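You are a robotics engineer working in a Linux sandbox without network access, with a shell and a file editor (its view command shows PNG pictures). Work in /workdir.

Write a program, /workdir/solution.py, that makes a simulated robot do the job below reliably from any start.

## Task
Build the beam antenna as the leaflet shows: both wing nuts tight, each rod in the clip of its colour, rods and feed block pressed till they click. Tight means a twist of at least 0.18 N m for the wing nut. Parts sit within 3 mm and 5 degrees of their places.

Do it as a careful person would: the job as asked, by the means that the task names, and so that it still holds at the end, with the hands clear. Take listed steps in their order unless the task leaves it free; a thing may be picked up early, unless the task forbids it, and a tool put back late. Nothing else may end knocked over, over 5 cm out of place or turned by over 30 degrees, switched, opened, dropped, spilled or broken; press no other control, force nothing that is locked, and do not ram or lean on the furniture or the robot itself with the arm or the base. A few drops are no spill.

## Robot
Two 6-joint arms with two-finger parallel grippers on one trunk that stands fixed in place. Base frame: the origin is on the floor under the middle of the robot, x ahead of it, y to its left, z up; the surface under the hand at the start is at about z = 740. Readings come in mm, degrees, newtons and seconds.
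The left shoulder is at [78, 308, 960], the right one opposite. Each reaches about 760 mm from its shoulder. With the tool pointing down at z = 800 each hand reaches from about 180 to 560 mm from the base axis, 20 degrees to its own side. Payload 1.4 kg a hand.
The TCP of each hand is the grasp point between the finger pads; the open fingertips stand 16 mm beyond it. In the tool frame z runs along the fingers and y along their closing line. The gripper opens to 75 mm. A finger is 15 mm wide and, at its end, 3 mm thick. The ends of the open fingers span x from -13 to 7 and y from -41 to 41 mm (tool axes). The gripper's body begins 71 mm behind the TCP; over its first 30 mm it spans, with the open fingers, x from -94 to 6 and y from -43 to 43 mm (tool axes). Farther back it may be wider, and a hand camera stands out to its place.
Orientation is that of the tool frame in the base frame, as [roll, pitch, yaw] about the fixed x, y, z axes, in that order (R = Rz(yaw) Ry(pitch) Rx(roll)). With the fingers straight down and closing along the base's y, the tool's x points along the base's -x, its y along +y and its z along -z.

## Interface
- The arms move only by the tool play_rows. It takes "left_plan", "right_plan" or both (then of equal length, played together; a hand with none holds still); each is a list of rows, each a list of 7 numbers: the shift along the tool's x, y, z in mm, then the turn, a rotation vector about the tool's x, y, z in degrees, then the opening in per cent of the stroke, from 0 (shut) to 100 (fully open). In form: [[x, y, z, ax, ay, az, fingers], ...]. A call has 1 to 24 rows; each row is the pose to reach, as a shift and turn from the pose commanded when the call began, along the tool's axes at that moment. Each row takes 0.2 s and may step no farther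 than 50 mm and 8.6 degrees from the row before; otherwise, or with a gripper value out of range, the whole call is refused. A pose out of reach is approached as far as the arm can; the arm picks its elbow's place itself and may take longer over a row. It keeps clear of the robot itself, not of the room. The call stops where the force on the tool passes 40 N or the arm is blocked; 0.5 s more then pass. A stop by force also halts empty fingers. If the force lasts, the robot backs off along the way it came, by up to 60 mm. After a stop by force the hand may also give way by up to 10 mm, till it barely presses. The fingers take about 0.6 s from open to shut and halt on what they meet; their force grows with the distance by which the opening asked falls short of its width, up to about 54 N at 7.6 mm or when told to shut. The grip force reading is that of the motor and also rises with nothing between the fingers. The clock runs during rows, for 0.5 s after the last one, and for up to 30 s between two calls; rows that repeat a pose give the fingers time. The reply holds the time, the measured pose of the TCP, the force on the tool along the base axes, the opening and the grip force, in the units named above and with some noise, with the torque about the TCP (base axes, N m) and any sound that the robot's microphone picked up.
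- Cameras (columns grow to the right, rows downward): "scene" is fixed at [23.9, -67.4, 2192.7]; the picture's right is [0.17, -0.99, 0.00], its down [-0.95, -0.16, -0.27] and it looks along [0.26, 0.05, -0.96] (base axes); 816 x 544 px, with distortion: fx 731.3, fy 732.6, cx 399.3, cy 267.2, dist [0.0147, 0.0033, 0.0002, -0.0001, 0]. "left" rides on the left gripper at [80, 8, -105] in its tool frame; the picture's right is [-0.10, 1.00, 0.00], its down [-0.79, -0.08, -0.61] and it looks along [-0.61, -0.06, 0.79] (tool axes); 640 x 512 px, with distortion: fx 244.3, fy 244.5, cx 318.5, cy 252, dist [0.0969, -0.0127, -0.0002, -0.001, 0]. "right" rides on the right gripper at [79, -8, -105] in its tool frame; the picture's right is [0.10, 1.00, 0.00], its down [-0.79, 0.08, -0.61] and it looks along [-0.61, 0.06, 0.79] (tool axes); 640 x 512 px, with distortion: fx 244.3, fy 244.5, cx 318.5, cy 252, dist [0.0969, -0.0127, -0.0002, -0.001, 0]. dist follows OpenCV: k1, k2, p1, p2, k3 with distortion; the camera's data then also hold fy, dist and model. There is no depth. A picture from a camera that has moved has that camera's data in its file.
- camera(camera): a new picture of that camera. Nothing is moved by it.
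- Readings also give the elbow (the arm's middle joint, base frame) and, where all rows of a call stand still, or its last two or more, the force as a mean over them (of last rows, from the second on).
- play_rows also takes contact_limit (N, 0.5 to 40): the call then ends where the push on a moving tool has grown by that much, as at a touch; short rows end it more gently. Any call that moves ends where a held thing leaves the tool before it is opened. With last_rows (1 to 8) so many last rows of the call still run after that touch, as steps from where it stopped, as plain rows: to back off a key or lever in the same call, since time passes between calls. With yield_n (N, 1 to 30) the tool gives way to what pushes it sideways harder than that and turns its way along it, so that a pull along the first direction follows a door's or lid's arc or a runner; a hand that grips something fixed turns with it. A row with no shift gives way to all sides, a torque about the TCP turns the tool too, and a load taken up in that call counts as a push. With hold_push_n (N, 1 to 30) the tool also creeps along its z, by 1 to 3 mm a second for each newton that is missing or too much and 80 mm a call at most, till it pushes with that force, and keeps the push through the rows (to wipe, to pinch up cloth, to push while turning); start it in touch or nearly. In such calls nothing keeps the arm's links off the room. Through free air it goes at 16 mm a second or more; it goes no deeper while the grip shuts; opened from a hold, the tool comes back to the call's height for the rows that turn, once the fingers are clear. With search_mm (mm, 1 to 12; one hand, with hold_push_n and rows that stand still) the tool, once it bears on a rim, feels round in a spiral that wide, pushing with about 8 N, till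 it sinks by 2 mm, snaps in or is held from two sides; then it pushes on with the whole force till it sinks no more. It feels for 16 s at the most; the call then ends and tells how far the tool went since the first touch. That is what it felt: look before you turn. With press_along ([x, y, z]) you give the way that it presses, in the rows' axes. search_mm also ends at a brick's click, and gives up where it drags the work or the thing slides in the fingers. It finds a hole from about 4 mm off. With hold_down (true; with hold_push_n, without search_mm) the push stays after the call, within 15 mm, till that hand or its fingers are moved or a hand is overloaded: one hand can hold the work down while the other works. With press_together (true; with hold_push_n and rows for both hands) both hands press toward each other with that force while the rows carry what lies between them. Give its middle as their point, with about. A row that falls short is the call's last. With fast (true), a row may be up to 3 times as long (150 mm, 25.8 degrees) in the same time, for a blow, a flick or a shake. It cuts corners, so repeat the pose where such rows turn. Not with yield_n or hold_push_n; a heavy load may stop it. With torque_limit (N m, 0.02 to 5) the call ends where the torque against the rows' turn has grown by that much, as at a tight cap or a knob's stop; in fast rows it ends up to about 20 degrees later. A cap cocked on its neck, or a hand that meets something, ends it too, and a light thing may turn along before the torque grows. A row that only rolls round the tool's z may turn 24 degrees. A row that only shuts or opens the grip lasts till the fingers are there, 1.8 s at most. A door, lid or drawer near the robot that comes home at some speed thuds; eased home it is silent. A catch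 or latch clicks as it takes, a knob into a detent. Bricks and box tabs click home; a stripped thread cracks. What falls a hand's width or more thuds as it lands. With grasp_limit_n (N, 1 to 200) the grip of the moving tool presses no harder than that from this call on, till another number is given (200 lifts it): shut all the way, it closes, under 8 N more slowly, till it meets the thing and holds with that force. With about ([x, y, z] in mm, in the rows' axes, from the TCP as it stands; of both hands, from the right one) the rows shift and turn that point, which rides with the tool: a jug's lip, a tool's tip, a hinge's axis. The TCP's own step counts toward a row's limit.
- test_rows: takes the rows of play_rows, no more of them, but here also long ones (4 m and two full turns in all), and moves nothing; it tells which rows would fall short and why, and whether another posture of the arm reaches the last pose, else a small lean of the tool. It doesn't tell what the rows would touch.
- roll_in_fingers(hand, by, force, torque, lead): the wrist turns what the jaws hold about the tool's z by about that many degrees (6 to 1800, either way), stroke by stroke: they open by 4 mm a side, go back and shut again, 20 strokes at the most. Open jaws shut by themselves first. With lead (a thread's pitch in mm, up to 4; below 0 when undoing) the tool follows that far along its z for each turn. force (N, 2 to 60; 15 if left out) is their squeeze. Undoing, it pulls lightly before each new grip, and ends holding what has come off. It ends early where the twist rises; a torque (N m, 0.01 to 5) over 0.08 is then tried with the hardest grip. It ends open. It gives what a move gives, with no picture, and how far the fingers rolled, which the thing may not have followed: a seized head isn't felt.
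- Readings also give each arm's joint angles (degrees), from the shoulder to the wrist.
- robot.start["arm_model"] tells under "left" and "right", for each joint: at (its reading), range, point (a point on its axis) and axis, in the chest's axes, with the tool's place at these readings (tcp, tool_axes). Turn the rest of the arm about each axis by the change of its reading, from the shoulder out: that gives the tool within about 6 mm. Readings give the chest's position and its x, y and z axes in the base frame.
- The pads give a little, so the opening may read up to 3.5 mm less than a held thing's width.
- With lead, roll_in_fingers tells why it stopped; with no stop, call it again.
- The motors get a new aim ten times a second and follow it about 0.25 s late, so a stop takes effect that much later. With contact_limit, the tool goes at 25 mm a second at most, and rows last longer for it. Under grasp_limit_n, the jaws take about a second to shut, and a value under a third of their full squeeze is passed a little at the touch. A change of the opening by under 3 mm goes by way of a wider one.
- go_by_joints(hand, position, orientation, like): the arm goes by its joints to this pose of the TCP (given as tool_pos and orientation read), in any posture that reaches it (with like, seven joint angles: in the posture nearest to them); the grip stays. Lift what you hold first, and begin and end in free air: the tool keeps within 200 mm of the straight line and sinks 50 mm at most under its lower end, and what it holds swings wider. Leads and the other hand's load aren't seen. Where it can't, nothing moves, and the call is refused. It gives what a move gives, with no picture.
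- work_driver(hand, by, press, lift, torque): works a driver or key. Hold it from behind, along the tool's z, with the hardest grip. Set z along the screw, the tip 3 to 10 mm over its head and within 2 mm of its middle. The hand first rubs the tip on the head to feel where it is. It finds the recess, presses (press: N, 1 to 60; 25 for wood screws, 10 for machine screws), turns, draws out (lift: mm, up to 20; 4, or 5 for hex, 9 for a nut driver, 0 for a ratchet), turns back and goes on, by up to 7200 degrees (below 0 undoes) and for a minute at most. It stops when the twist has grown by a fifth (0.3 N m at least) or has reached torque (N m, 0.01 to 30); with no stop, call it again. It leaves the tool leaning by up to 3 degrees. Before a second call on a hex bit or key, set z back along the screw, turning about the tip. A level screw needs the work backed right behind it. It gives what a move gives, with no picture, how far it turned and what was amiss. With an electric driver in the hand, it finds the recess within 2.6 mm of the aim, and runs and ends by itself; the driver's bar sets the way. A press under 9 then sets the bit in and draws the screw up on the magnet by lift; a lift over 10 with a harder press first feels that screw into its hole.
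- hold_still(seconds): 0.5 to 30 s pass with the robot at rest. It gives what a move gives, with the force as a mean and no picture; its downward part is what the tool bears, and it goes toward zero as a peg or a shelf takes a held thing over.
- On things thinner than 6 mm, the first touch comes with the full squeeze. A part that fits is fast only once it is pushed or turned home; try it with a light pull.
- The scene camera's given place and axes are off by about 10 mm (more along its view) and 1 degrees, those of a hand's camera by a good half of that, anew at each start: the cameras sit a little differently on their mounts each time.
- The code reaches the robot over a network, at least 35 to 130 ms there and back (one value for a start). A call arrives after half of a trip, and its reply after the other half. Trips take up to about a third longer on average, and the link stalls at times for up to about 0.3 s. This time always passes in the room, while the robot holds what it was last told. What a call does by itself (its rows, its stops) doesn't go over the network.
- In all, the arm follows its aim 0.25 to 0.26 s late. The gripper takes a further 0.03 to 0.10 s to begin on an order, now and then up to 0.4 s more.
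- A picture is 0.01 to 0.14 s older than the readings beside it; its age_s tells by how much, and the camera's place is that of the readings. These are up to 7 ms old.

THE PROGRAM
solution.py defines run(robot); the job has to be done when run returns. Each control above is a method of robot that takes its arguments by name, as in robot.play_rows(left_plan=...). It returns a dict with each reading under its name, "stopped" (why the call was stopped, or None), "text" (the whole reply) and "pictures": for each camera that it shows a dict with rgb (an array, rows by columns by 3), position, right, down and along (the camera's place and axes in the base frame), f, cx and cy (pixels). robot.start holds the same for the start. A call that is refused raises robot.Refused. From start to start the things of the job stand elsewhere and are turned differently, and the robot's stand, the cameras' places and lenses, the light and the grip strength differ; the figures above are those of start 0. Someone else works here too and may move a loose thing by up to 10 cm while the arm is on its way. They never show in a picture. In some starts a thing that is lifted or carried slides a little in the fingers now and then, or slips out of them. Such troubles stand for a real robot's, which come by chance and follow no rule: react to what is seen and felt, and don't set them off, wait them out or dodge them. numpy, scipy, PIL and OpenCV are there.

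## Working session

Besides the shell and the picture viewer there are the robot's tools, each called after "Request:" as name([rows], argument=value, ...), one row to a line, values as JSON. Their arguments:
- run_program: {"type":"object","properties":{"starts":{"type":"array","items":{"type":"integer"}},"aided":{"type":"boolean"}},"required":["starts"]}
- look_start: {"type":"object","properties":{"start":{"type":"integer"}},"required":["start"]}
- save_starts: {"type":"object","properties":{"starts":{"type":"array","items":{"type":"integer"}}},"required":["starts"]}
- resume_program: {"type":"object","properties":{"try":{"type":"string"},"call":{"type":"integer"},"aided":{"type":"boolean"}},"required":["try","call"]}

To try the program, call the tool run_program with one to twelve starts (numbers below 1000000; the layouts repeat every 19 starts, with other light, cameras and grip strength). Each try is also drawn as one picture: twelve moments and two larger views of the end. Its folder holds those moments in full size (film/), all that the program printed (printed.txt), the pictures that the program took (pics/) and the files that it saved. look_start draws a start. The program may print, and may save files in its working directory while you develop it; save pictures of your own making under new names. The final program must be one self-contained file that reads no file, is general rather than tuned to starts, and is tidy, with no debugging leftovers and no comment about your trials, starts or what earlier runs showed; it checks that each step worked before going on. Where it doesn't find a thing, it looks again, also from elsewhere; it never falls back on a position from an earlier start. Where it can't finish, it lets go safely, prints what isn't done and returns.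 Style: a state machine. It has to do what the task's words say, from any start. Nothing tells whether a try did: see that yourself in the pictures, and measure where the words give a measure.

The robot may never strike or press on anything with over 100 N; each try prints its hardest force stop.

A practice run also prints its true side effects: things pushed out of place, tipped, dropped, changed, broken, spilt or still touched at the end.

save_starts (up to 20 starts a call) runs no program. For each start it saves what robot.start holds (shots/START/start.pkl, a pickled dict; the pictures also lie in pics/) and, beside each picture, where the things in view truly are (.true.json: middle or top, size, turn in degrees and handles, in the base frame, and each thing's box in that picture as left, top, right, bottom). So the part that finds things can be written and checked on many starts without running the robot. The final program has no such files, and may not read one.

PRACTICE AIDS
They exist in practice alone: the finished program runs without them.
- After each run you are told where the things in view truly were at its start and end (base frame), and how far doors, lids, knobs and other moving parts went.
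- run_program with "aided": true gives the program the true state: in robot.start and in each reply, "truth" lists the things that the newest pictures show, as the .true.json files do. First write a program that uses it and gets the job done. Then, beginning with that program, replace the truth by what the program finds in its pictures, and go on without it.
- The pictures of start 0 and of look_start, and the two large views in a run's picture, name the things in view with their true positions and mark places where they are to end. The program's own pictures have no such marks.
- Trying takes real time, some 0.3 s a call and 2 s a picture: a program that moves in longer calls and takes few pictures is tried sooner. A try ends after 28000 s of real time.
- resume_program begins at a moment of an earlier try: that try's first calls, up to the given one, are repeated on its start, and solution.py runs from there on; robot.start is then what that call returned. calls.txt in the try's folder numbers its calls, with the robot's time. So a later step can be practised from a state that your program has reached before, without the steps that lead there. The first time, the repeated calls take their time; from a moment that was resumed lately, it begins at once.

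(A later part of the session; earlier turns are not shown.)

```bash
cd /workdir; ls; wc -l src/*.py; cat src/i_job.py
```

```text
dev
pics
runs
shots
solution.py
src
start0
v
   100 src/a_geometry.py
   150 src/b_shapes.py
   202 src/c_views.py
   147 src/d_things.py
   174 src/e_chain.py
   172 src/f_board.py
   294 src/f_parts.py
   308 src/g_arm.py
   337 src/h_route.py
   599 src/i_job.py
  2483 total


# ---------------------------------------------------------------------------- the job

RIMS = {"rod": 8.6, "feed": 7.2, "bracket": STUD_TOP - BOOM_TOP, "nut": 0.0}
PITCH, AMPLE_TWIST = 1.05, 0.42


class State(enum.Enum):
    LOCATE = "find the board"
    SURVEY = "look over the bench"
    SEEK = "look for a missing part"
    CHOOSE = "choose the next move"
    PICK = "pick a part up"
    CARRY = "carry it"
    PUT_DOWN = "put it down for a better grip"
    INSERT = "set it in its place and press it home"
    START_NUT = "start a nut on its stud"
    TIGHTEN = "turn the nut by one stroke"
    INSPECT = "check the finished antenna"
    RECOVER = "get clear after a mishap"
    FINISH = "let go and draw back"
    DONE = "done"


def at_rest(name, pose):
    """A seen pose made exact if the part plainly stands or lies flat, and the doubt about it."""
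    kind = kind_of(name)
    core = carry(pose, CORES[kind])
    for down in (-Z, X, -X) if kind in ("rod", "feed") else (-Z,):
        down = pose[:3, :3] @ down
        level = turn(angle(down, -Z) * unit(cross(down, -Z)), core) @ pose
        if angle(down, -Z) < (3 if kind == "rod" else 6) and abs(laid(kind, level)[2, 3] - level[2, 3]) < 1.6:
            return laid(kind, level), spread(1.2, 1.2, 0.2, 0.6, 0.6, 2)
    return pose, spread(1.2, 1.2, 0.8, 2.5, 2.5, 2)


def aligned(held, grasp, share):
    """A part's pose in the tool frame once the closing fingers have centred it, and turned it by this share."""
    line, point = held[:3, :3] @ grasp[:3, 1], carry(held @ grasp, (0, 0, 12))
    return shift(0, -point[1], 0) @ turn(share * angle(line, Y) * unit(cross(line, Y)), point) @ held


def turning(pose, degrees, axis):
    """The poses of a hand that turns a nut clockwise by each of these angles."""
    return np.array([shift(0, 0, -PITCH * a / 360) @ turn(-a * Z, axis) @ pose for a in degrees])


def stroke_length(arm, tool, axis, opening, obstacles):
    """How far the hand can turn a nut from this pose."""
    angles = np.arange(0, 216, 5)
    tools = turning(tool, angles, axis)
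    joints = arm.solve(tools)
    free = (arm.chain.room(joints) > 4) & np.r_[True, abs(np.diff(joints, axis=0)).max(1) < 30]
    count = np.argmin(np.r_[free, False])
    if count:
        free[:count:2] = obstacles.clearance(tools[:count:2], hand_balls(round(opening))) > 1
    return 5 * (np.argmin(np.r_[free, False]) - 1)


class Builder:
    """The state machine. Each state is a method that does one step, checks it, and names the next state."""

    def __init__(self, robot):
        self.robot, self.bench = robot, Bench()
        self.arms = [Arm(robot, side, self.bench) for side in ("left", "right")]
        self.grasps = {kind: Grasps(kind, self.arms) for kind in RESTS}
        self.arm, self.name = self.arms[0], None
        self.route = self.plan = self.goal = self.origin = self.grip_doubt = self.threading = None
        self.doubts, self.hints, self.views = {}, {}, []
        self.counts, self.shunned = collections.Counter(), collections.defaultdict(list)
        self.problem, self.inspected = None, False

    def run(self, state=State.LOCATE):
        while state is not State.DONE:
            note("STATE", state, self)
            try:
                state = getattr(self, state.name.lower())()
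            except (Trouble, self.robot.Refused) as trouble:
                note("TROUBLE", trouble)
                self.problem = f"{trouble} (step: {state.value})"
                state = State.RECOVER if self.again("trouble", 30) else State.DONE if state is State.FINISH else State.FINISH
        if self.todo:
            print(f"Not done: {', '.join(self.todo)}. Last problem: {self.problem}.")
        else:
            print("The antenna is built.")

    # ------------------------------------------------------------------ helpers

    @property
    def todo(self):
        return [name for name in ORDER if name not in self.bench.mounted]

    def again(self, what, most):
        """Counts one more try at something, and tells whether that is still within bounds."""
        self.counts[what] += 1
        return self.counts[what] <= most

    def use(self, arm):
        for other in self.arms:
            if other is not arm:
                self.arm = other
                other.park()
        self.arm = arm

    def give_up(self, problem):
        self.problem = problem
        return State.FINISH

    def lose(self, name, near):
        """Forgets where a part is, but for the point near which it was last."""
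        note("LOST", name, near)
        self.bench.loose.pop(name, None)
        self.hints[name], self.threading = np.array([*near[:2], MAT]), None
        return State.SEEK

    def scan(self, target, height, swing=0, second=False):
        """Takes a picture of a point with the nearer hand, or with the other one if it can."""
        arms = sorted(self.arms, key=lambda arm: norm(arm.base - target) - 60 * (arm is self.arm), reverse=second)
        for arm in arms:
            if (joints := arm.viewpoint(target, height, swing)) is not None and norm(arm.base - target) < 700 + 300 * (not second):
                self.use(arm)
                arm.transit(joints, 10)
                self.views = self.views[-17:] + [arm.look()]
                return

    def recognise_parts(self, area, least=None):
        """Enters the missing parts that the latest pictures show. Gives the spots that deserve a closer look."""
        missing = [name for name in self.todo if name not in self.bench.loose]
        found, doubtful = find_parts(self.views, missing, self.bench, area)
        for name, seen in found.items():
            note("seen", name, seen.score, seen.margin, carry(seen.pose, shape_of(name).middle), angle(seen.pose[:3, 2], Z))
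            if seen.sure or least and seen.score > least:
                self.bench.loose[name], self.doubts[name] = at_rest(name, seen.pose)
            else:
                self.hints[name] = seen.pose[:3, 3]
        return doubtful

    def follow(self, name, view, play=(0.5, 0.5, 0.1, 0.3, 0.3, 1)):
        """Finds a loose part anew near its known pose. Tells whether it is still there."""
        shape, pose, others = shape_of(name), self.bench.loose[name], self.bench.things(name)
        doubt = self.doubts[name] + spread(*play)
        near, found, remaining = refine(shape, pose, view, doubt, others)
        moved, score = search(shape, pose, view, 4 * doubt + spread(4, 4, 0.3, 1, 1, 6), others, 1 if found > 0.7 else 6)
        note("follow", name, found, score, difference(near, pose), difference(moved, pose))
        if score > found + 0.08:
            near, found, remaining = refine(shape, moved, view, doubt + spread(2, 2, 0, 0, 0, 2), others)
        if found > 0.5:
            self.bench.loose[name], self.doubts[name] = near, remaining
        return found > 0.5

    def watch_load(self, view):
        """Measures how the part sits in the fingers. Gives how far it has slid, or raises Trouble if it is gone."""
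        arm, shape, held = self.arm, shape_of(self.name), self.arm.load[1]
        view = arm.close_up(view)
        kept, found, _ = refine(shape, held, view, self.grip_doubt)
        slid, score = search(shape, held, view, spread(4, 0.4, 4, 0.7, 8, 0.7), starts=2 if found > 0.7 else 8)
        if score < 0.5:
            slid, score = max((slid, score), search(shape, held, view, spread(9, 1, 9, 4, 30, 4), starts=40), key=lambda r: r[1])
        note("load", found, score, arm.opening, difference(kept, held), difference(slid, held))
        if max(found, score) < 0.3 and arm.opening < max(1.5, self.plan.width - 4):
            arm.load = None
            raise Trouble(f"the {self.name} slipped out of the fingers")
        if score > max(found + 0.07, 0.45):
            kept, _, self.grip_doubt = refine(shape, slid, view, spread(2, 0.3, 2, 0.5, 4, 0.5))
        arm.load = self.name, kept
        off = difference(kept @ shift(shape.middle), held @ shift(shape.middle))
        return norm(off[:3]) + norm(off[3:]) / 2

    def line_up(self, height, aside=(0, 0)):
        """Brings the held part to this height over its seat. Tells whether the grip still suits that."""
        arm = self.arm
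        for attempt in range(4):
            if self.watch_load(arm.look()) > 4:
                return False
            held = arm.load[1]
            part = shift(*aside, height) @ self.bench.boom @ self.goal
            off = difference(part, arm.pose @ held)
            note("line up", off)
            if attempt == 3 or norm(off[:2]) < 0.45 + 0.15 * attempt and abs(off[2]) < 2 and norm(off[3:]) < 1.8:
                return True
            if norm(off[:3]) > 3 or norm(off[3:]) > 3:
                arm.slide(part @ inverse(held), 0.2)
            arm.settle(part @ inverse(held), 0.4, 4, held[:3, 3], 1.5)

    def offset(self, name, seat, view):
        """How far a picture shows a part to be from a pose in the boom's frame. None if it is not there."""
        shape, pose = shape_of(name), self.bench.boom @ seat
        others = [(shape_of(key), self.bench.boom @ place) for key, place in self.bench.mounted.items() if key != name]
        seen, found = search(shape, pose, view, spread(0.7, 0.7, 3, 2, 2, 2), [(BOOM, self.bench.boom), *others], 4)
        note("offset", name, found, difference(seen, pose))
        return difference(seen, pose) if found > 0.45 else None

    # ------------------------------------------------------------------ states

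    def locate(self):
        start, views = self.robot.start, []
        for camera, picture in start["pictures"].items():
            views.append(View(picture))
            if camera != "scene":
                hide_hand(views[-1], read_pose(start, camera), start[camera + "_grip_width"], 14)
        stand = find_stand(views)
        for arm in self.arms:
            arm.calibration = Calibration(arm.chain, stand, arm.mount)
            arm.study_fingers([start["pictures"][arm.side]], arm.opening)
            arm.look(start["pictures"][arm.side])
        for arm in sorted(self.arms, key=lambda arm: -arm.sign * start[arm.side + "_tool_pos"][1]):
            arm.jump(arm.parking)
        return State.SURVEY

    def survey(self):
        """Looks over the whole bench with both hands, which also teaches each where it truly is."""
        middle, swing = np.mean([arm.base[1] for arm in self.arms]), (0, 40, -40)[self.counts["survey"] % 3]
        if not self.again("survey", 8):
            return self.give_up("a part could not be found")
        self.views = []
        for arm in self.arms:
            self.use(arm)
            rows = [y for y in (400, 240, 80, -80, -240, -400) if (y - middle) * arm.sign > 0][::arm.sign]
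            for x, opening, row in ((-150, 45, rows), (70, 10, rows[::-1])):
                pictures = []
                for y in row:
                    if (joints := arm.viewpoint(np.array([x, y, MAT]), 885, swing)) is not None:
                        arm.transit(joints, opening)
                        pictures.append(arm.picture())
                        if y == row[-1] and self.counts["survey"] == 1:
                            arm.study_fingers(pictures, arm.opening)
                        self.views.append(arm.look(pictures[-1]))
        if not all(arm.calibration.sights for arm in self.arms):
            self.problem = "the work board could not be found"
            return State.SURVEY
        doubtful = self.recognise_parts(AREA)
        for name in self.todo:
            if name not in self.bench.loose and name not in self.hints and doubtful:
                self.hints[name] = doubtful.pop(0)
        return State.SEEK

    def seek(self):
        """Looks closely where a missing part may be, then round that place, then everywhere."""
        missing = [name for name in self.todo if name not in self.bench.loose]
        hinted = [name for name in missing if name in self.hints]
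        if not hinted:
            needed = missing and (missing[0] == self.todo[0] or self.counts["survey"] < 2)
            return State.SURVEY if needed else State.CHOOSE
        name, near = hinted[0], self.hints[hinted[0]]
        if not self.again(("seek", name), 12):
            return self.give_up(f"the {name} could not be found")
        area = np.clip([near[:2] - 150, near[:2] + 150], *AREA)
        for height, least, looks in (
                (865, None, [(0, 0, 0, False), (0, 0, 55, False)]),
                (865, None, [(-70, 70, 0, False), (70, 70, -30, False), (70, -70, 0, False), (-70, -70, 30, False)]),
                (835, 0.5, [(0, 0, -55, False), (0, 0, 20, False), (0, 0, 0, True)])):
            for x, y, swing, second in looks:
                target = (near if x else self.hints[name]) + [x, y, 0]
                self.scan(np.array([*np.clip(target[:2], *AREA), MAT]), height, swing, second)
            self.recognise_parts(area, least)
            if name in self.bench.loose:
                break
        self.hints = {key: spot for key, spot in self.hints.items() if key != name and key not in self.bench.loose}
        return State.SEEK

    def choose(self):
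        """Plans the next pick: the next part, or one that would get out of reach or is in the way."""
        bench, todo = self.bench, self.todo
        self.views = []
        if not todo:
            return State.FINISH if self.inspected else State.INSPECT
        if todo[0] not in bench.loose:
            return State.SEEK
        for k, name in enumerate(todo[1:], 1):
            if name in bench.loose and self.endangered(name, todo[0]) and self.counts["early", name] < 2:
                if self.take_on(Route(self.grasps[kind_of(name)], bench, name, todo[:k])):
                    return State.PICK
        if self.take_on(Route(self.grasps[kind_of(todo[0])], bench, todo[0])):
            return State.PICK
        ends = bench.loose[todo[0]], bench.boom @ seats(todo[0])[0]
        for name in sorted(bench.loose, key=lambda name: norm((bench.loose[name] - ends[0])[:3, 3]))[1:]:
            pose = bench.loose.pop(name)
            helps = Route(self.grasps[kind_of(todo[0])], bench, todo[0]).pick().cost < np.inf
            bench.loose[name] = pose
            if helps and self.take_on(Route(self.grasps[kind_of(name)], bench, name, todo[:todo.index(name)], pose)):
                return State.PICK
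        if self.again(("stuck", todo[0]), 2):
            return self.lose(todo[0], ends[0][:3, 3])
        return self.give_up(f"the {todo[0]} lies where no hand can get at it")

    def endangered(self, name, first):
        """Whether a part is hard to get at, or will be once another one is on the boom."""
        bench, grasps, pose = self.bench, self.grasps[kind_of(name)], self.bench.loose[name]
< truncated lines 311-323 >
        if not self.again(("pick", name), 20):
            return self.give_up(f"the {name} could not be brought to its place")
        self.use(arm)
        planned, back = bench.loose[name], shift(0, 0, -BACK_OFF)
        arm.approach(planned @ plan.before @ back, plan.opening)
        if not self.follow(name, arm.look()):
            self.shunned[name].append(plan)
            return self.lose(name, planned[:3, 3])
        self.origin, goal = bench.loose[name], bench.loose[name] @ plan.before
        off = difference(goal, planned @ plan.before)
        if norm(off[:3]) > 4 or norm(off[3:]) > 8:
            return State.CHOOSE
        arm.slide(goal @ shift(0, 0, -12), 0.3, rest=0)
        arm.settle(goal @ shift(0, 0, -12), 1.5, 1, height=3)
        arm.slide(goal, 0.2, rest=0)
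        off = arm.settle(goal, 1.0, 3, (0, 0, 12), 1.2)
        note("at grasp", off, arm.force)
        if norm(off[:3]) < 4:
            arm.grip(0, 4)
            if self.measure_grip(arm.look(learn=False)):
                del bench.loose[name]
                arm.rise()
                return State.CARRY
        self.shunned[name].append(plan)
        arm.let_go(plan.opening)
        arm.back_off()
        return State.CHOOSE if self.follow(name, arm.look(), (2, 2, 0.5, 3, 3, 6)) else self.lose(name, planned[:3, 3])

    def measure_grip(self, view):
        """Finds how the part sits in the fingers that have just closed on it. Tells whether they hold it."""
        arm, plan, shape = self.arm, self.plan, shape_of(self.name)
        skew = angle(plan.before[:3, 1], plan.after[:3, 1])
        hide_hand(view, view.tool, arm.opening, 1)
        doubt = self.doubts[self.name] + spread(0.3, 0.5, 0.3, 1.5, 1, 1.5, axes=view.tool)
        doubt += spread(1, 0.5, 1, 4, 5, 4, axes=view.tool) * (skew / 15) ** 2
        starts = [view.tool @ aligned(inverse(view.tool) @ self.origin, plan.after, share)
                  for share in ((1, 0.7, 0.35, 0) if skew > 4 else (1,))]
        others = self.bench.things(self.name)
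        pose, found, remaining = max((refine(shape, start, view, doubt, others) for start in starts), key=lambda r: r[1])
        moved, score = search(shape, pose, view, spread(3, 1, 3, 5, 10, 5, axes=view.tool), others, 1 if found > 0.65 else 12)
        note("grip", arm.opening, found, score, difference(pose, self.origin), difference(moved, pose))
        if score > found + 0.1:
            pose, found, remaining = refine(shape, moved, view, 4 * doubt, others)
        if arm.opening < plan.width - 4 or found < 0.4:
            return False
        axes = np.kron(np.eye(2), view.tool[:3, :3])
        arm.load, self.grip_doubt = (self.name, inverse(view.tool) @ pose), axes.T @ remaining @ axes
        return True

    def carry(self):
        arm, name = self.arm, self.name
        self.watch_load(arm.look())
        held = arm.load[1]
        where = self.route.destination(arm, held, 0.4 + 0.6 * self.counts["put down", name])
        if where is None or not self.again(("carry", name), 14):
            self.shunned[name].append(self.plan)
            where = self.origin, False
        goal, mounting = where
        arm.transit(arm.solve(shift(0, 0, RISE + 4) @ goal @ inverse(held))[0])
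        self.goal = inverse(self.bench.boom) @ goal if mounting else goal
        return State.PUT_DOWN if not mounting else State.START_NUT if kind_of(name) == "nut" else State.INSERT

    def put_down(self):
        arm, name = self.arm, self.name
        if self.watch_load(arm.look()) > 4:
            return State.CARRY
        held = arm.load[1]
        tool = self.goal @ inverse(held)
        arm.slide(shift(0, 0, 6) @ tool, 0.25, rest=0)
        arm.slide(shift(0, 0, -1.5) @ tool, 0.1)
        note("put", difference(arm.pose, tool), arm.force)
        pose = arm.pose @ held
        arm.let_go(min(STROKE, max(arm.opening, 3) + SPARE_OPENING))
        self.counts["early" if self.route.early else "put down", name] += 1
        self.shunned[name] = self.shunned[name] if self.goal is self.origin else []
        ways = [way for _, _, way in other_ways(kind_of(name), pose)]
        self.bench.loose[name] = min(ways, key=lambda way: norm(rotvec(way @ inverse(pose))))
        self.doubts[name] = spread(2, 2, 0.2, 0.6, 0.6, 3)
        arm.back_off()
        return State.CHOOSE if self.follow(name, arm.look()) else self.lose(name, pose[:3, 3])

    def aside(self):
        """How far beside its seat to aim the part: not at all at first, then in a widening pattern."""
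        attempt = self.counts["insert", self.name] - 1
        ahead = unit((self.goal[:3, 3] - self.arm.pose @ self.arm.calibration.mount[:, 3] @ np.eye(4)[:, :3]) * [1, 1, 0])
        pattern = [(0, 0), (0, 0), (1, 0), (-1, 0), (0, 1), (0, -1), (2, 0), (-2, 0)][attempt % 8]
        return (pattern[0] * ahead + pattern[1] * cross(Z, ahead))[:2]

    def insert(self):
        arm, name, kind = self.arm, self.name, kind_of(self.name)
        if not self.again(("insert", name), 24):
            return self.give_up(f"the {name} would not go into its place")
        if not self.line_up(RIMS[kind] + 3.5, self.aside()):
            arm.rise(RISE - RIMS[kind])
            return State.CARRY
        held, arm.clicked = arm.load[1], False
        tool = self.bench.boom @ self.goal @ inverse(held)
        arm.slide(shift(*self.aside(), 0.5) @ tool, 0.07)
        off = difference(arm.pose @ held, tool @ held)
        note("down", off, arm.force, arm.clicked)
        if off[2] > 0.55 * RIMS[kind]:
            view = arm.look(learn=False)
            note("on rim", difference(arm.pose @ held, self.bench.boom @ self.goal))
            arm.slide(shift(0, 0, RIMS[kind] + 5) @ tool, 0.15, rest=2)
            return State.INSERT
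        for force in (3,) if kind == "bracket" else (5, 9, 13, 17, 22):
            clicked = arm.clicked
            arm.press(shift(*off[:2], 0) @ tool, force, held[:3, 3])
            note("press", force, difference(arm.pose @ held, tool @ held), arm.force, arm.clicked)
            if clicked or arm.clicked and force > 8:
                break
        arm.press(shift(*off[:2], 0) @ tool, 0, held[:3, 3])
        if kind != "bracket" and not arm.clicked:
            off = self.offset(name, self.goal, arm.look(learn=False))
            if off is not None and off[2] > 3.5:
                arm.slide(shift(0, 0, RIMS[kind] + 5) @ tool, 0.15, rest=2)
                return State.INSERT
        arm.let_go(arm.opening + SPARE_OPENING)
        self.bench.mount(name, self.goal)
        arm.back_off()
        off = self.offset(name, self.goal, arm.look())
        if off is not None and abs(off[2]) < 2 and (arm.clicked or kind == "bracket" or abs(off[2]) < 0.8):
            return State.CHOOSE
        if off is None and arm.clicked:
            return State.CHOOSE
        self.bench.mount(name, None)
        if off is None:
            return self.lose(name, self.goal[:3, 3])
        self.bench.loose[name], self.doubts[name] = nudge(self.bench.boom @ self.goal, off), spread(1, 1, 1, 2, 2, 2)
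        return State.CHOOSE

    def start_nut(self):
        arm, name = self.arm, self.name
        if not self.again(("insert", name), 24):
            return self.give_up(f"the {name} would not start on its stud")
        if not self.line_up(3.5, self.aside()):
            arm.rise(RISE - 3)
            return State.CARRY
        held = arm.load[1]
        seat = self.bench.boom @ self.goal
        tool, axis = seat @ inverse(held), seat[:3, 3]
        arm.slide(shift(*self.aside(), -3.5) @ tool, 0.07)
        note("on stud", difference(arm.pose @ held, seat), arm.force, arm.reply.get("heard"))
        run = max(20, stroke_length(arm, tool, axis, arm.opening + SPARE_OPENING, self.route.now))
        self.twist(shift(0, 0, -3) @ tool, axis, run)
        tool = turning(tool, [run], axis)[0]
        note("started", run, difference(arm.pose, tool), arm.force, arm.torque)
        travel = []
        for step in (4, -4, 0):
            arm.slide(shift(step, 0, -1) @ tool, 0.12, rest=0)
            travel.append((arm.pose @ held)[0, 3])
        note("tug", np.array(travel) - axis[0])
        if travel[0] - travel[1] > 5:
            arm.slide(shift(0, 0, RISE) @ tool, 0.2, rest=2)
            return State.CARRY
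        self.bench.loose[name], self.threading = turning(seat, [run], axis)[0], name
        arm.let_go(arm.opening + SPARE_OPENING)
        return State.TIGHTEN

    def twist(self, tool, axis, run):
        """Turns the held nut clockwise. Tells whether the twist rose before the end of the stroke."""
        path = self.arm.solve(turning(tool, np.r_[2, np.linspace(6, run - 3, run // 8 + 1), run], axis))
        try:
            self.arm.play(path + self.arm.lead(path), torque_limit=0.25)
        except Trouble:
            return True
        return False

    def wring(self, axis):
        """Turns the held nut on in small steps. Tells whether the twist became ample."""
        arm = self.arm
        for tool in turning(arm.pose, range(6, 55, 6), axis):
            joints = arm.solve(tool)
            if arm.chain.room(joints)[0] < -1:
                break
            arm.play([joints[0] + arm.lead(joints)[0]] * 3)
            twist = arm.torque[2] + cross(arm.pose[:3, 3] - axis, arm.force)[2] / 1000
            note("wring", twist, difference(arm.pose, tool), arm.force)
            if twist > AMPLE_TWIST:
                return True
        return False

    def best_stroke(self, nut):
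        """The arm, grasp, and length of the next stroke."""
        grasps, obstacles, best = self.grasps["nut"], self.bench.obstacles(self.name), (0, None, None, 0)
        costs = grasps.reach(nut[None])[:, 0]
        costs += grasps.crowding(nut, np.isfinite(costs).any(0) & (abs(grasps.angles) <= 50), obstacles, (RISE,))
        for a, k in np.argwhere(costs < 3.5):
            arm = self.arms[a]
            run = stroke_length(arm, nut @ grasps.poses[k], nut[:3, 3], grasps.widths[k] + SPARE_OPENING, obstacles)
            score = run * (1 if arm is self.arm else 0.7) * (1 - tilts(grasps.poses[k]) / 200) / (1 + 0.15 * costs[a, k])
            best = max(best, (score, arm, k, run), key=lambda option: option[0])
        return best[1:]

    def tighten(self):
        name, bench, grasps = self.name, self.bench, self.grasps["nut"]
        if not self.again(("stroke", name), 70):
            return self.give_up(f"the {name} would not get tight")
        arm, k, run = self.best_stroke(bench.loose[name])
        if arm is None:
            return self.give_up(f"no hand can turn the {name}")
        if norm((self.arm.pose - bench.loose[name])[:3, 3]) < 35:
            self.arm.rise(RISE - 4, 0.5)
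        self.use(arm)
        grasp, opening = grasps.poses[k], grasps.widths[k] + SPARE_OPENING
        arm.transit(arm.solve(shift(0, 0, RISE - 4) @ bench.loose[name] @ grasp)[0], opening)
        if not self.follow_nut(arm.look()):
            return self.lose(name, bench.loose[name][:3, 3])
        nut = bench.loose[name]
        tool, axis = nut @ grasp, nut[:3, 3]
        arm.slide(tool, 0.3, rest=0)
        off = arm.settle(tool, 1.3, 2, (0, 0, 12))
        arm.grip(0)
        note("stroke", arm.side, run, grasps.angles[k], arm.opening, off)
        tight = False
        if abs(arm.opening + 1 - grasps.widths[k]) < 3.5:
            before = arm.pose
            tight = self.twist(shift(0, 0, -0.7) @ tool, axis, run) and self.wring(axis)
            turned = (heading(before[:3, 1]) - heading(arm.pose[:3, 1]) + 30) % 360 - 30
            note("turned", turned, tight, arm.reply["stopped"], arm.force, arm.torque)
            bench.loose[name] = turning(nut, [turned], axis)[0]
        arm.let_go(opening)
        if not tight:
            return State.TIGHTEN
        arm.rise()
        if not self.follow_nut(arm.look()):
            return self.lose(name, axis)
        seat = inverse(bench.boom) @ bench.loose[name]
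        if seat[2, 3] > NUT_SEAT + 2.2:
            self.problem = f"the {name} jams above its seat"
            return State.TIGHTEN if self.again(("jam", name), 2) else State.FINISH
        bench.mount(name, seat)
        self.threading = None
        return State.CHOOSE

    def follow_nut(self, view):
        """Finds how high the nut sits on its stud and how it is turned. Tells whether it is there."""
        name, bench = self.name, self.bench
        nut = bench.loose[name]
        nut = shift(*carry(bench.boom, seats(name)[0][:3, 3])[:2], nut[2, 3]) @ turn(heading(nut[:3, 0]) * Z)
        for doubt, starts in ((6, 1), (50, 12)):
            seen, found = search(SHAPES["nut"], nut, view, spread(0.4, 0.4, 0.4, 0.3, 0.3, doubt), bench.things(name), starts)
            note("nut", found, seen[2, 3], difference(seen, nut))
            if found > 0.55:
                break
        if found > 0.45:
            bench.loose[name] = shift(*nut[:2, 3], seen[2, 3]) @ turn(heading(seen[:3, 0]) * Z)
        return found > 0.45

    def inspect(self):
        """Looks at every part once more, from two sides if need be."""
        for name, seat in sorted(self.bench.mounted.items(), key=lambda item: item[1][1, 3]):
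            for swing in (None, 0, 50, -50):
                if swing is not None:
                    self.scan(seat[:3, 3], 880, swing)
                if self.views and norm((self.views[-1].tool - seat)[:2, 3]) < 130:
                    off = self.offset(name, seat, self.views[-1])
                    if off is not None and norm(off[:3]) < 2.5 and norm(off[3:]) < 5:
                        break
            else:
                self.bench.mount(name, None)
                self.problem = f"the {name} is not in its place"
                return self.lose(name, seat[:3, 3])
        self.inspected = True
        return State.FINISH

    def recover(self):
        arm, name = self.arm, self.name
        if arm.load and arm.opening < self.plan.width - 4:
            arm.load = None
        if arm.load:
            arm.rise()
            return State.CARRY
        near = arm.pose[:3, 3]
        if arm.pose[2, 3] < 850:
            arm.grip(min(STROKE, max(arm.asked, arm.opening + SPARE_OPENING * (arm.asked < 1))))
            arm.back_off()
        if self.threading:
            return State.TIGHTEN
        if name in self.todo and name not in self.bench.loose and name not in self.hints:
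            return self.lose(name, near)
        return State.CHOOSE if self.counts["survey"] else State.SURVEY

    def finish(self):
        if self.arm.load and self.again("put back", 1):
            arm, tool = self.arm, self.origin @ inverse(self.arm.load[1])
            arm.approach(shift(0, 0, 8) @ tool)
            arm.slide(tool, 0.1)
            arm.let_go(arm.opening + SPARE_OPENING)
            arm.back_off()
        for arm in self.arms:
            arm.park()
        return State.DONE


def run(robot):
    Builder(robot).run()
```

```bash
cd /workdir; cat src/g_arm.py
```

```text
# ---------------------------------------------------------------------------- one arm

BACK_OFF, RISE = 32.0, 26.0


class Trouble(Exception):
    """A step did not work as planned."""


def read_pose(reply, side):
    T = shift(reply[side + "_tool_pos"])
    T[:3, :3] = Rotation.from_euler("xyz", reply[side + "_orientation"], degrees=True).as_matrix()
    return T


def row_lengths(poses):
    """The steps between these poses, as shares of the longest step that a row may take."""
    steps = differences(poses[1:], poses[:-1])
    return np.maximum(np.linalg.norm(steps[:, :3], axis=1) / 50, np.linalg.norm(steps[:, 3:], axis=1) / 8.6)


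class Arm:
    """Moves one hand to true poses on the bench, allowing for the soft joints and their friction."""

    STIFFNESS = np.radians([80, 80, 80, 10, 10, 10])
    FRICTION = np.array([[-0.24, -0.85, -0.55, -0.35, -0.3, -0.3], [0.26, 0.85, 0.4, 0.35, 0.3, 0.33]])
    TUCKED = np.array([0, 5, 95, 76, 90, 0.0])

    def __init__(self, robot, side, bench):
        self.robot, self.side, self.bench, self.sign = robot, side, bench, 1 if side == "left" else -1
        self.chain = Chain(robot.start["arm_model"][side], np.array(robot.start["chest position"]))
        self.mount = inverse(read_pose(robot.start, side)) @ View(robot.start["pictures"][side]).pose
        self.calibration = Calibration(self.chain, np.eye(4), self.mount)
        self.correction, self.load, self.clicked = np.eye(4), None, False
        self.parking = self.TUCKED + [40 * self.sign * self.chain.axes[0, 2], 0, 0, 0, 0, 0]
        self.take(robot.start)
        self.aim, self.asked, self.aim_known = self.joints, STROKE, False

    def take(self, reply):
        self.reply = reply
        self.joints = self.chain.solve(read_pose(reply, self.side)[None])[0]
        self.opening = float(reply[self.side + "_grip_width"])
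        self.force = np.array(reply[self.side + "_wrist_force"], float)
        self.torque = np.array(reply[self.side + "_torque"], float)
        self.clicked |= any(sound in str(reply.get("heard")) for sound in ("snap", "click"))

    @property
    def slack(self):
        return self.aim - self.joints

    @property
    def pose(self):
        return self.correction @ self.calibration.tools(self.joints, self.slack)[0]

    @property
    def base(self):
        return carry(self.calibration.stand, self.chain.points[0])

    def solve(self, poses, slack=0.0):
        return self.calibration.joints(inverse(self.correction) @ np.reshape(poses, (-1, 4, 4)), slack)

    def poses(self, joints):
        return self.correction @ self.calibration.tools(joints)

    def room(self, poses):
        return self.chain.room(self.solve(poses))

    def strain(self, tools):
        """A cost for rows of tool poses, and the ways to and from them, that grows as the joints near their limits."""
        back, room = inverse(self.calibration.stand), np.full(len(tools), np.inf)
        for moved in (tools, tools @ shift(0, 0, -BACK_OFF), shift(0, 0, RISE) @ tools):
            if (near := room > 0).any():
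                joints = self.chain.solve(back @ moved[near]) - self.calibration.usual_errors
                room[near] = np.minimum(room[near], self.chain.room(joints) + (0 if moved is tools else 2))
        return np.where(room > 0, (np.maximum(0, 16 - room) / 14) ** 2 + 0.4 * np.maximum(0, 4 - room), np.inf)

    def balls(self, opening=None):
        """The balls that cover the hand and its load."""
        hand = hand_balls(round(self.opening if opening is None else max(opening, self.opening)))
        return hand if self.load is None else np.vstack([hand, part_balls(*self.load)])

    def effort(self, joints, force, point=(0, 0, 0), torque=(0, 0, 0)):
        """How far the aim must lead these joints to put this force at a point of the tool, and this torque."""
        tool, axes, points = self.chain.forward(joints)
        back = self.calibration.stand[:3, :3].T
        lever = (tool[:, :3, :3] @ np.array(point, float) + tool[:, :3, 3])[:, None] - points
        moment = cross(lever, (np.array(force, float) @ back.T).reshape(-1, 1, 3)) / 1000 + back @ np.array(torque)
        return (axes * moment).sum(2) / self.STIFFNESS

    def jump(self, joints):
        """Goes to a posture in free air by an absolute order, after which the aim is known exactly."""
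        tool = self.chain.forward(joints)[0][0]
        like = np.zeros(7)
        like[self.chain.used] = joints
        self.take(self.robot.go_by_joints(
            hand=self.side, position=tool[:3, 3].tolist(), like=like.tolist(),
            orientation=Rotation.from_matrix(tool[:3, :3]).as_euler("xyz", degrees=True).tolist()))
        self.aim, self.aim_known = np.array(joints, float), not self.reply["stopped"]

    def play(self, aims, opening=None, **options):
        """Plays rows through these aims of the joints, with more rows where the steps are too long."""
        aims = np.vstack([self.aim, aims])
        while (lengths := row_lengths(self.chain.forward(aims)[0])).max() > 0.97:
            long = np.flatnonzero(lengths > 0.97)
            aims = np.insert(aims, long + 1, (aims[long] + aims[long + 1]) / 2, axis=0)
        self.asked = self.asked if opening is None else opening
        aims = aims[1:]
        while len(aims):
            tools = self.chain.forward(np.vstack([self.aim, aims[:24]]))[0]
            steps = differences(inverse(tools[0]) @ tools[1:], np.eye(4)[None])
            steps = steps[:np.argmax(np.r_[np.linalg.norm(steps[:, 3:], axis=1), 999] > 168)]
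            rows = np.c_[steps, np.full(len(steps), 100 * self.asked / STROKE)].round(4).tolist()
            self.take(self.robot.play_rows(**{self.side + "_plan": rows}, **options))
            if self.reply["stopped"] or "out of reach" in self.reply["text"]:
                self.aim, self.aim_known = self.joints, False
                raise Trouble(f"the {self.side} arm stopped: {self.reply['stopped'] or 'out of reach'}")
            self.aim, aims = aims[len(rows) - 1], aims[len(rows):]

    def grip(self, opening, rows=3):
        self.play([self.aim] * rows, opening)

    def lead(self, path):
        """How far the aim must lead each posture of a path for the joints to overcome their friction."""
        lead, anchor, leads = self.slack.clip(*self.FRICTION), self.joints, []
        for joints in path:
            moved = abs(joints - anchor) > 0.03
            lead = np.where(moved, np.where(joints > anchor, self.FRICTION[1], self.FRICTION[0]), lead)
            anchor = np.where(moved, joints, anchor)
            leads.append(lead)
        return np.array(leads)

    def travel(self, path, pace=0.8, opening=None, rest=1):
        """Follows a path of postures from the present one, easing in and out; pace 1 is the top speed."""
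        path = np.vstack([self.joints, path])
        gone = np.r_[0, np.cumsum(row_lengths(self.chain.forward(path)[0]) + 1e-6)]
        ramp = 1 + 2.5 * min(1, pace + 0.2)
        count = int(np.ceil(gone[-1] / pace + ramp))
        k = np.arange(count) + 0.5
        speed = np.minimum(1, np.minimum(k / ramp, ((count - k) / (ramp + 0.5)) ** 1.5))
        steps = np.column_stack([np.interp(np.cumsum(speed) / speed.sum() * gone[-1], gone, q) for q in path.T])
        aims = steps + self.lead(steps)
        self.play(np.vstack([aims, *[aims[-1]] * rest]), opening)

    def transit(self, goal, opening=None, rises=2):
        """Goes to a posture through free air, on as low a way as clears everything."""
        if not self.aim_known:
            self.jump(self.joints)
        self.correction = np.eye(4)
        obstacles, balls, share = self.bench.obstacles(), self.balls(opening), np.linspace(0, 1, 49)[:, None]
        best = None
        for tuck, lift in ((0, 0), (0, 4), (0.15, 3), (0, 9), (0.3, 6), (0.1, 14), (0.5, 9), (0.8, 9), (1, 15)):
            wait = min(0.25, 0.012 * lift + 0.2 * tuck)
            path = self.joints + (goal - self.joints) * ease((share - wait) / (1 - 2 * wait))
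            rise = ease(np.minimum(share, 1 - share) / 0.35)
            path += rise * (tuck * (self.TUCKED - path) * [0, 1, 1, 1, 1, 0] - [0, lift, 0, 0, 0, 0])
            poses = self.poses(path)
            gaps, gone = obstacles.clearance(poses, balls), np.r_[0, np.cumsum(row_lengths(poses))]
            wanted = np.minimum(14, np.minimum(gaps[0] + 12 * gone, gaps[-1] + 12 * (gone[-1] - gone)) - 1)
            lack = (wanted - gaps).max()
            if best is None or lack < best[0]:
                best = lack, path, (gaps - np.minimum(0, wanted)).min()
            if lack <= 0:
                break
        if best[2] > -1:
            self.travel(best[1][1:], 0.85, opening, 2)
        elif rises:
            self.rise()
            self.transit(goal, opening, rises - 1)
        else:
            raise Trouble(f"the {self.side} arm has no free way")

    def approach(self, goal, opening=None):
        """Goes to a pose near the work, from above unless the hand is already there."""
        off, above = difference(goal, self.pose), shift(0, 0, RISE) @ goal
        if norm(off[:3]) > 15 or norm(off[3:]) > 12 or not self.aim_known:
            self.transit(self.solve(above if self.room(above)[0] > 0 else goal)[0], opening)
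        self.slide(goal, 0.35, opening, 2)

    def rise(self, height=RISE, pace=0.35):
        self.slide(shift(0, 0, height) @ self.pose, pace, rest=2)

    def let_go(self, opening):
        self.load = None
        self.grip(opening)

    def back_off(self):
        self.slide(self.pose @ shift(0, 0, -BACK_OFF), 0.3, rest=2)

    def press(self, tool, force, point):
        """Presses straight down with a point of the tool, which meets firm ground when the tool has this pose."""
        joints = self.solve(tool)
        aim = joints[0] + self.effort(joints, -force * Z, point)[0]
        aim += 0.5 * self.lead(self.solve(shift(0, 0, -3) @ tool))[0] * (force > 0)
        self.play([self.aim + share * (aim - self.aim) for share in (0.35, 0.7, 1)])

    def park(self):
        if abs(self.joints - self.parking).max() > 4:
            self.transit(self.parking)

    def viewpoint(self, target, height, swing=0):
        """A posture with the hand at this height from which the camera looks as steeply as it can at the target."""
        azimuth, mount = heading(target - self.base), self.calibration.mount
        sight, poses, slants = unit(mount[:3, 2] - 0.38 * mount[:3, 1]), [], []
        for lean, back, side in itertools.product(range(0, 41, 8), (6, 0), (0, -25, 25)):
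            T = turn(azimuth * Z) @ turn(-lean * Y) @ turn((swing + side) * Z) @ turn(back * Y) @ DOWN
            ray, eye = T[:3, :3] @ sight, T[:3, :3] @ mount[:3, 3]
            distance = (height + eye[2] - target[2]) / max(-ray[2], 0.2)
            poses.append(shift(target - distance * ray - eye) @ T)
            slants.append(distance + abs(side))
        poses = np.array(poses)
        good = (self.room(poses) > 6) & (self.bench.obstacles().clearance(poses, self.balls(STROKE)) > 10)
        return self.solve(poses[np.argmin(np.where(good, slants, np.inf))])[0] if good.any() else None

    def line(self, start, goal):
        """The postures along a straight line between two poses."""
        count = int(3 * row_lengths(np.array([start, goal]))[0]) + 1
        return self.solve([blend(start, goal, (k + 1) / count) for k in range(count)])

    def slide(self, goal, pace=0.3, opening=None, rest=1):
        path = self.line(self.pose, goal)
        if self.chain.room(path).min() < -6:
            raise Trouble(f"the {self.side} arm cannot reach there")
        lead = self.lead(path)[-1]
        self.travel(path + self.solve(goal, lead) - path[-1], pace, opening, rest)

    def settle(self, goal, within=0.7, tries=4, point=(0, 0, 0), height=2.0):
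        """Nudges the joints, each from the side on which it rests, till a point of the tool is at its goal."""
        for attempt in range(tries + 1):
            off = difference(goal @ shift(point), self.pose @ shift(point))
            if attempt == tries or (norm(off[:2]) < within and abs(off[2]) < height and norm(off[3:]) < 1.5):
                return off
            error, due = self.nudges(off, point, np.array([within, within, height, 1.5, 1.5, 1.5]))
            lead = np.where(due, self.FRICTION[(error > 0).astype(int), range(6)], self.slack)
            lead = np.where(due & (self.slack * error > 0), (lead + self.slack) / 2, lead)
            play = self.calibration.errors(self.joints, lead) - self.calibration.errors(self.joints, self.slack)
            aim = self.joints + error - play[0] + lead
            self.play([self.aim + share * (aim - self.aim) for share in (0.6, 0.9, 1)])

    def nudges(self, off, point, tolerance):
        """The turns of as few joints as will do, for a small move of a point of the tool."""
        place = self.poses(self.joints + np.vstack([np.zeros(6), 0.1 * np.eye(6)])) @ shift(point)
        J = differences(place[1:], place[:1]).T / 0.1 / tolerance[:, None]
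        best = None
        for due in itertools.product((False, True), repeat=6):
            used = J * due
            error = np.linalg.solve(used.T @ used + 0.05 * np.eye(6), used.T @ (off / tolerance))
            flips = np.array(due) * (0.1 + 0.15 * (self.slack * error < 0))
            cost = norm(J @ error - off / tolerance) ** 2 + flips.sum() + 0.05 * error @ error
            if best is None or cost < best[0]:
                best = cost, error, np.array(due)
        return best[1:]

    def picture(self):
        picture = self.robot.camera(camera=self.side)["pictures"][self.side]
        self.joints = self.chain.solve((View(picture).pose @ inverse(self.mount))[None])[0]
        return picture

    def study_fingers(self, pictures, opening):
        """Finds how the camera sits on the hand from pictures of the empty fingers."""
        views = [View(picture) for picture in pictures]
        for view in views:
            view.pose = self.calibration.mount
        shape, eye, doubt = hand_shape(round(opening, 1)), views[0].pose[:3, 3], Calibration.DOUBT[30:]
        starts = sorted(itertools.product((0, -5, 5, -10, 10), (0, -4, 4, -8, 8), (0, -7, 7, -14, 14)), key=norm)
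        results = []
        for start in starts:
            results.append(fit(shape, shift(start), views, doubt, (6, 4, 2), prior=np.eye(4), most=120, pivot=eye))
            if len(results) > 6 and max(result[1] for result in results) > 0.78:
                break
        pose = max(results, key=lambda result: result[1])[0]
        pose, found, information = fit(shape, pose, views, doubt, (3, 2), prior=np.eye(4), pivot=eye)
        if found > 0.55:
            self.calibration.add_glance(inverse(pose) @ views[0].pose, information / len(views))
        return found

    def look(self, picture=None, learn=True):
        """Takes a picture and locates it on the bench, which also teaches the calibration and finds the boom."""
        view, calibration, bench = View(picture or self.picture()), self.calibration, self.bench
        view.pose, doubt = calibration.expect(self.joints, self.slack)
        if not learn:
            doubt = doubt + spread(1.5, 1.5, 2, 0.3, 0.3, 0.3)
        expected, tool = view.pose, view.pose @ inverse(calibration.mount)
        hide_hand(view, tool, self.opening, 3 if calibration.glances else 14)
        others = [(shape_of(self.load[0]), tool @ self.load[1])] if self.load else []
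        blur = 240 * np.sqrt(np.trace(doubt[:3, :3]) / 200 ** 2 + np.radians(1) ** 2 * np.trace(doubt[3:, 3:]))
        start = find_board(view, doubt) if blur > 9 else None
        pose, view.found, information, boom = bench.locate(view, doubt, (7, 4, 2), others, start)
        if view.found < 0.55:
            pose, view.found, information, boom = bench.locate(view, 9 * doubt, (14, 8, 4, 2), others, start)
        view.doubt = doubt
        if view.found > 0.52:
            view.pose, bench.boom = pose, boom
            view.doubt = np.linalg.inv(np.linalg.inv(doubt) + calibration.trust(information))
            if learn:
                calibration.add_sight(self.joints, self.slack, pose, information)
        self.correction = view.pose @ inverse(calibration.expect(self.joints, self.slack)[0])
        view.tool = view.pose @ inverse(calibration.mount)
        note("look", self.side, view.found, difference(pose, expected), "boom", carry(bench.boom, BOOM.middle) - BOOM.middle, view)
        return view

    def close_up(self, view):
        """The same picture in the tool's frame, for a look at what the fingers hold."""
        view = copy.copy(view)
        view.pose, view.doubt = self.calibration.mount, Calibration.GRAIN
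        hide_hand(view, np.eye(4), self.opening, 1)
        return view
```

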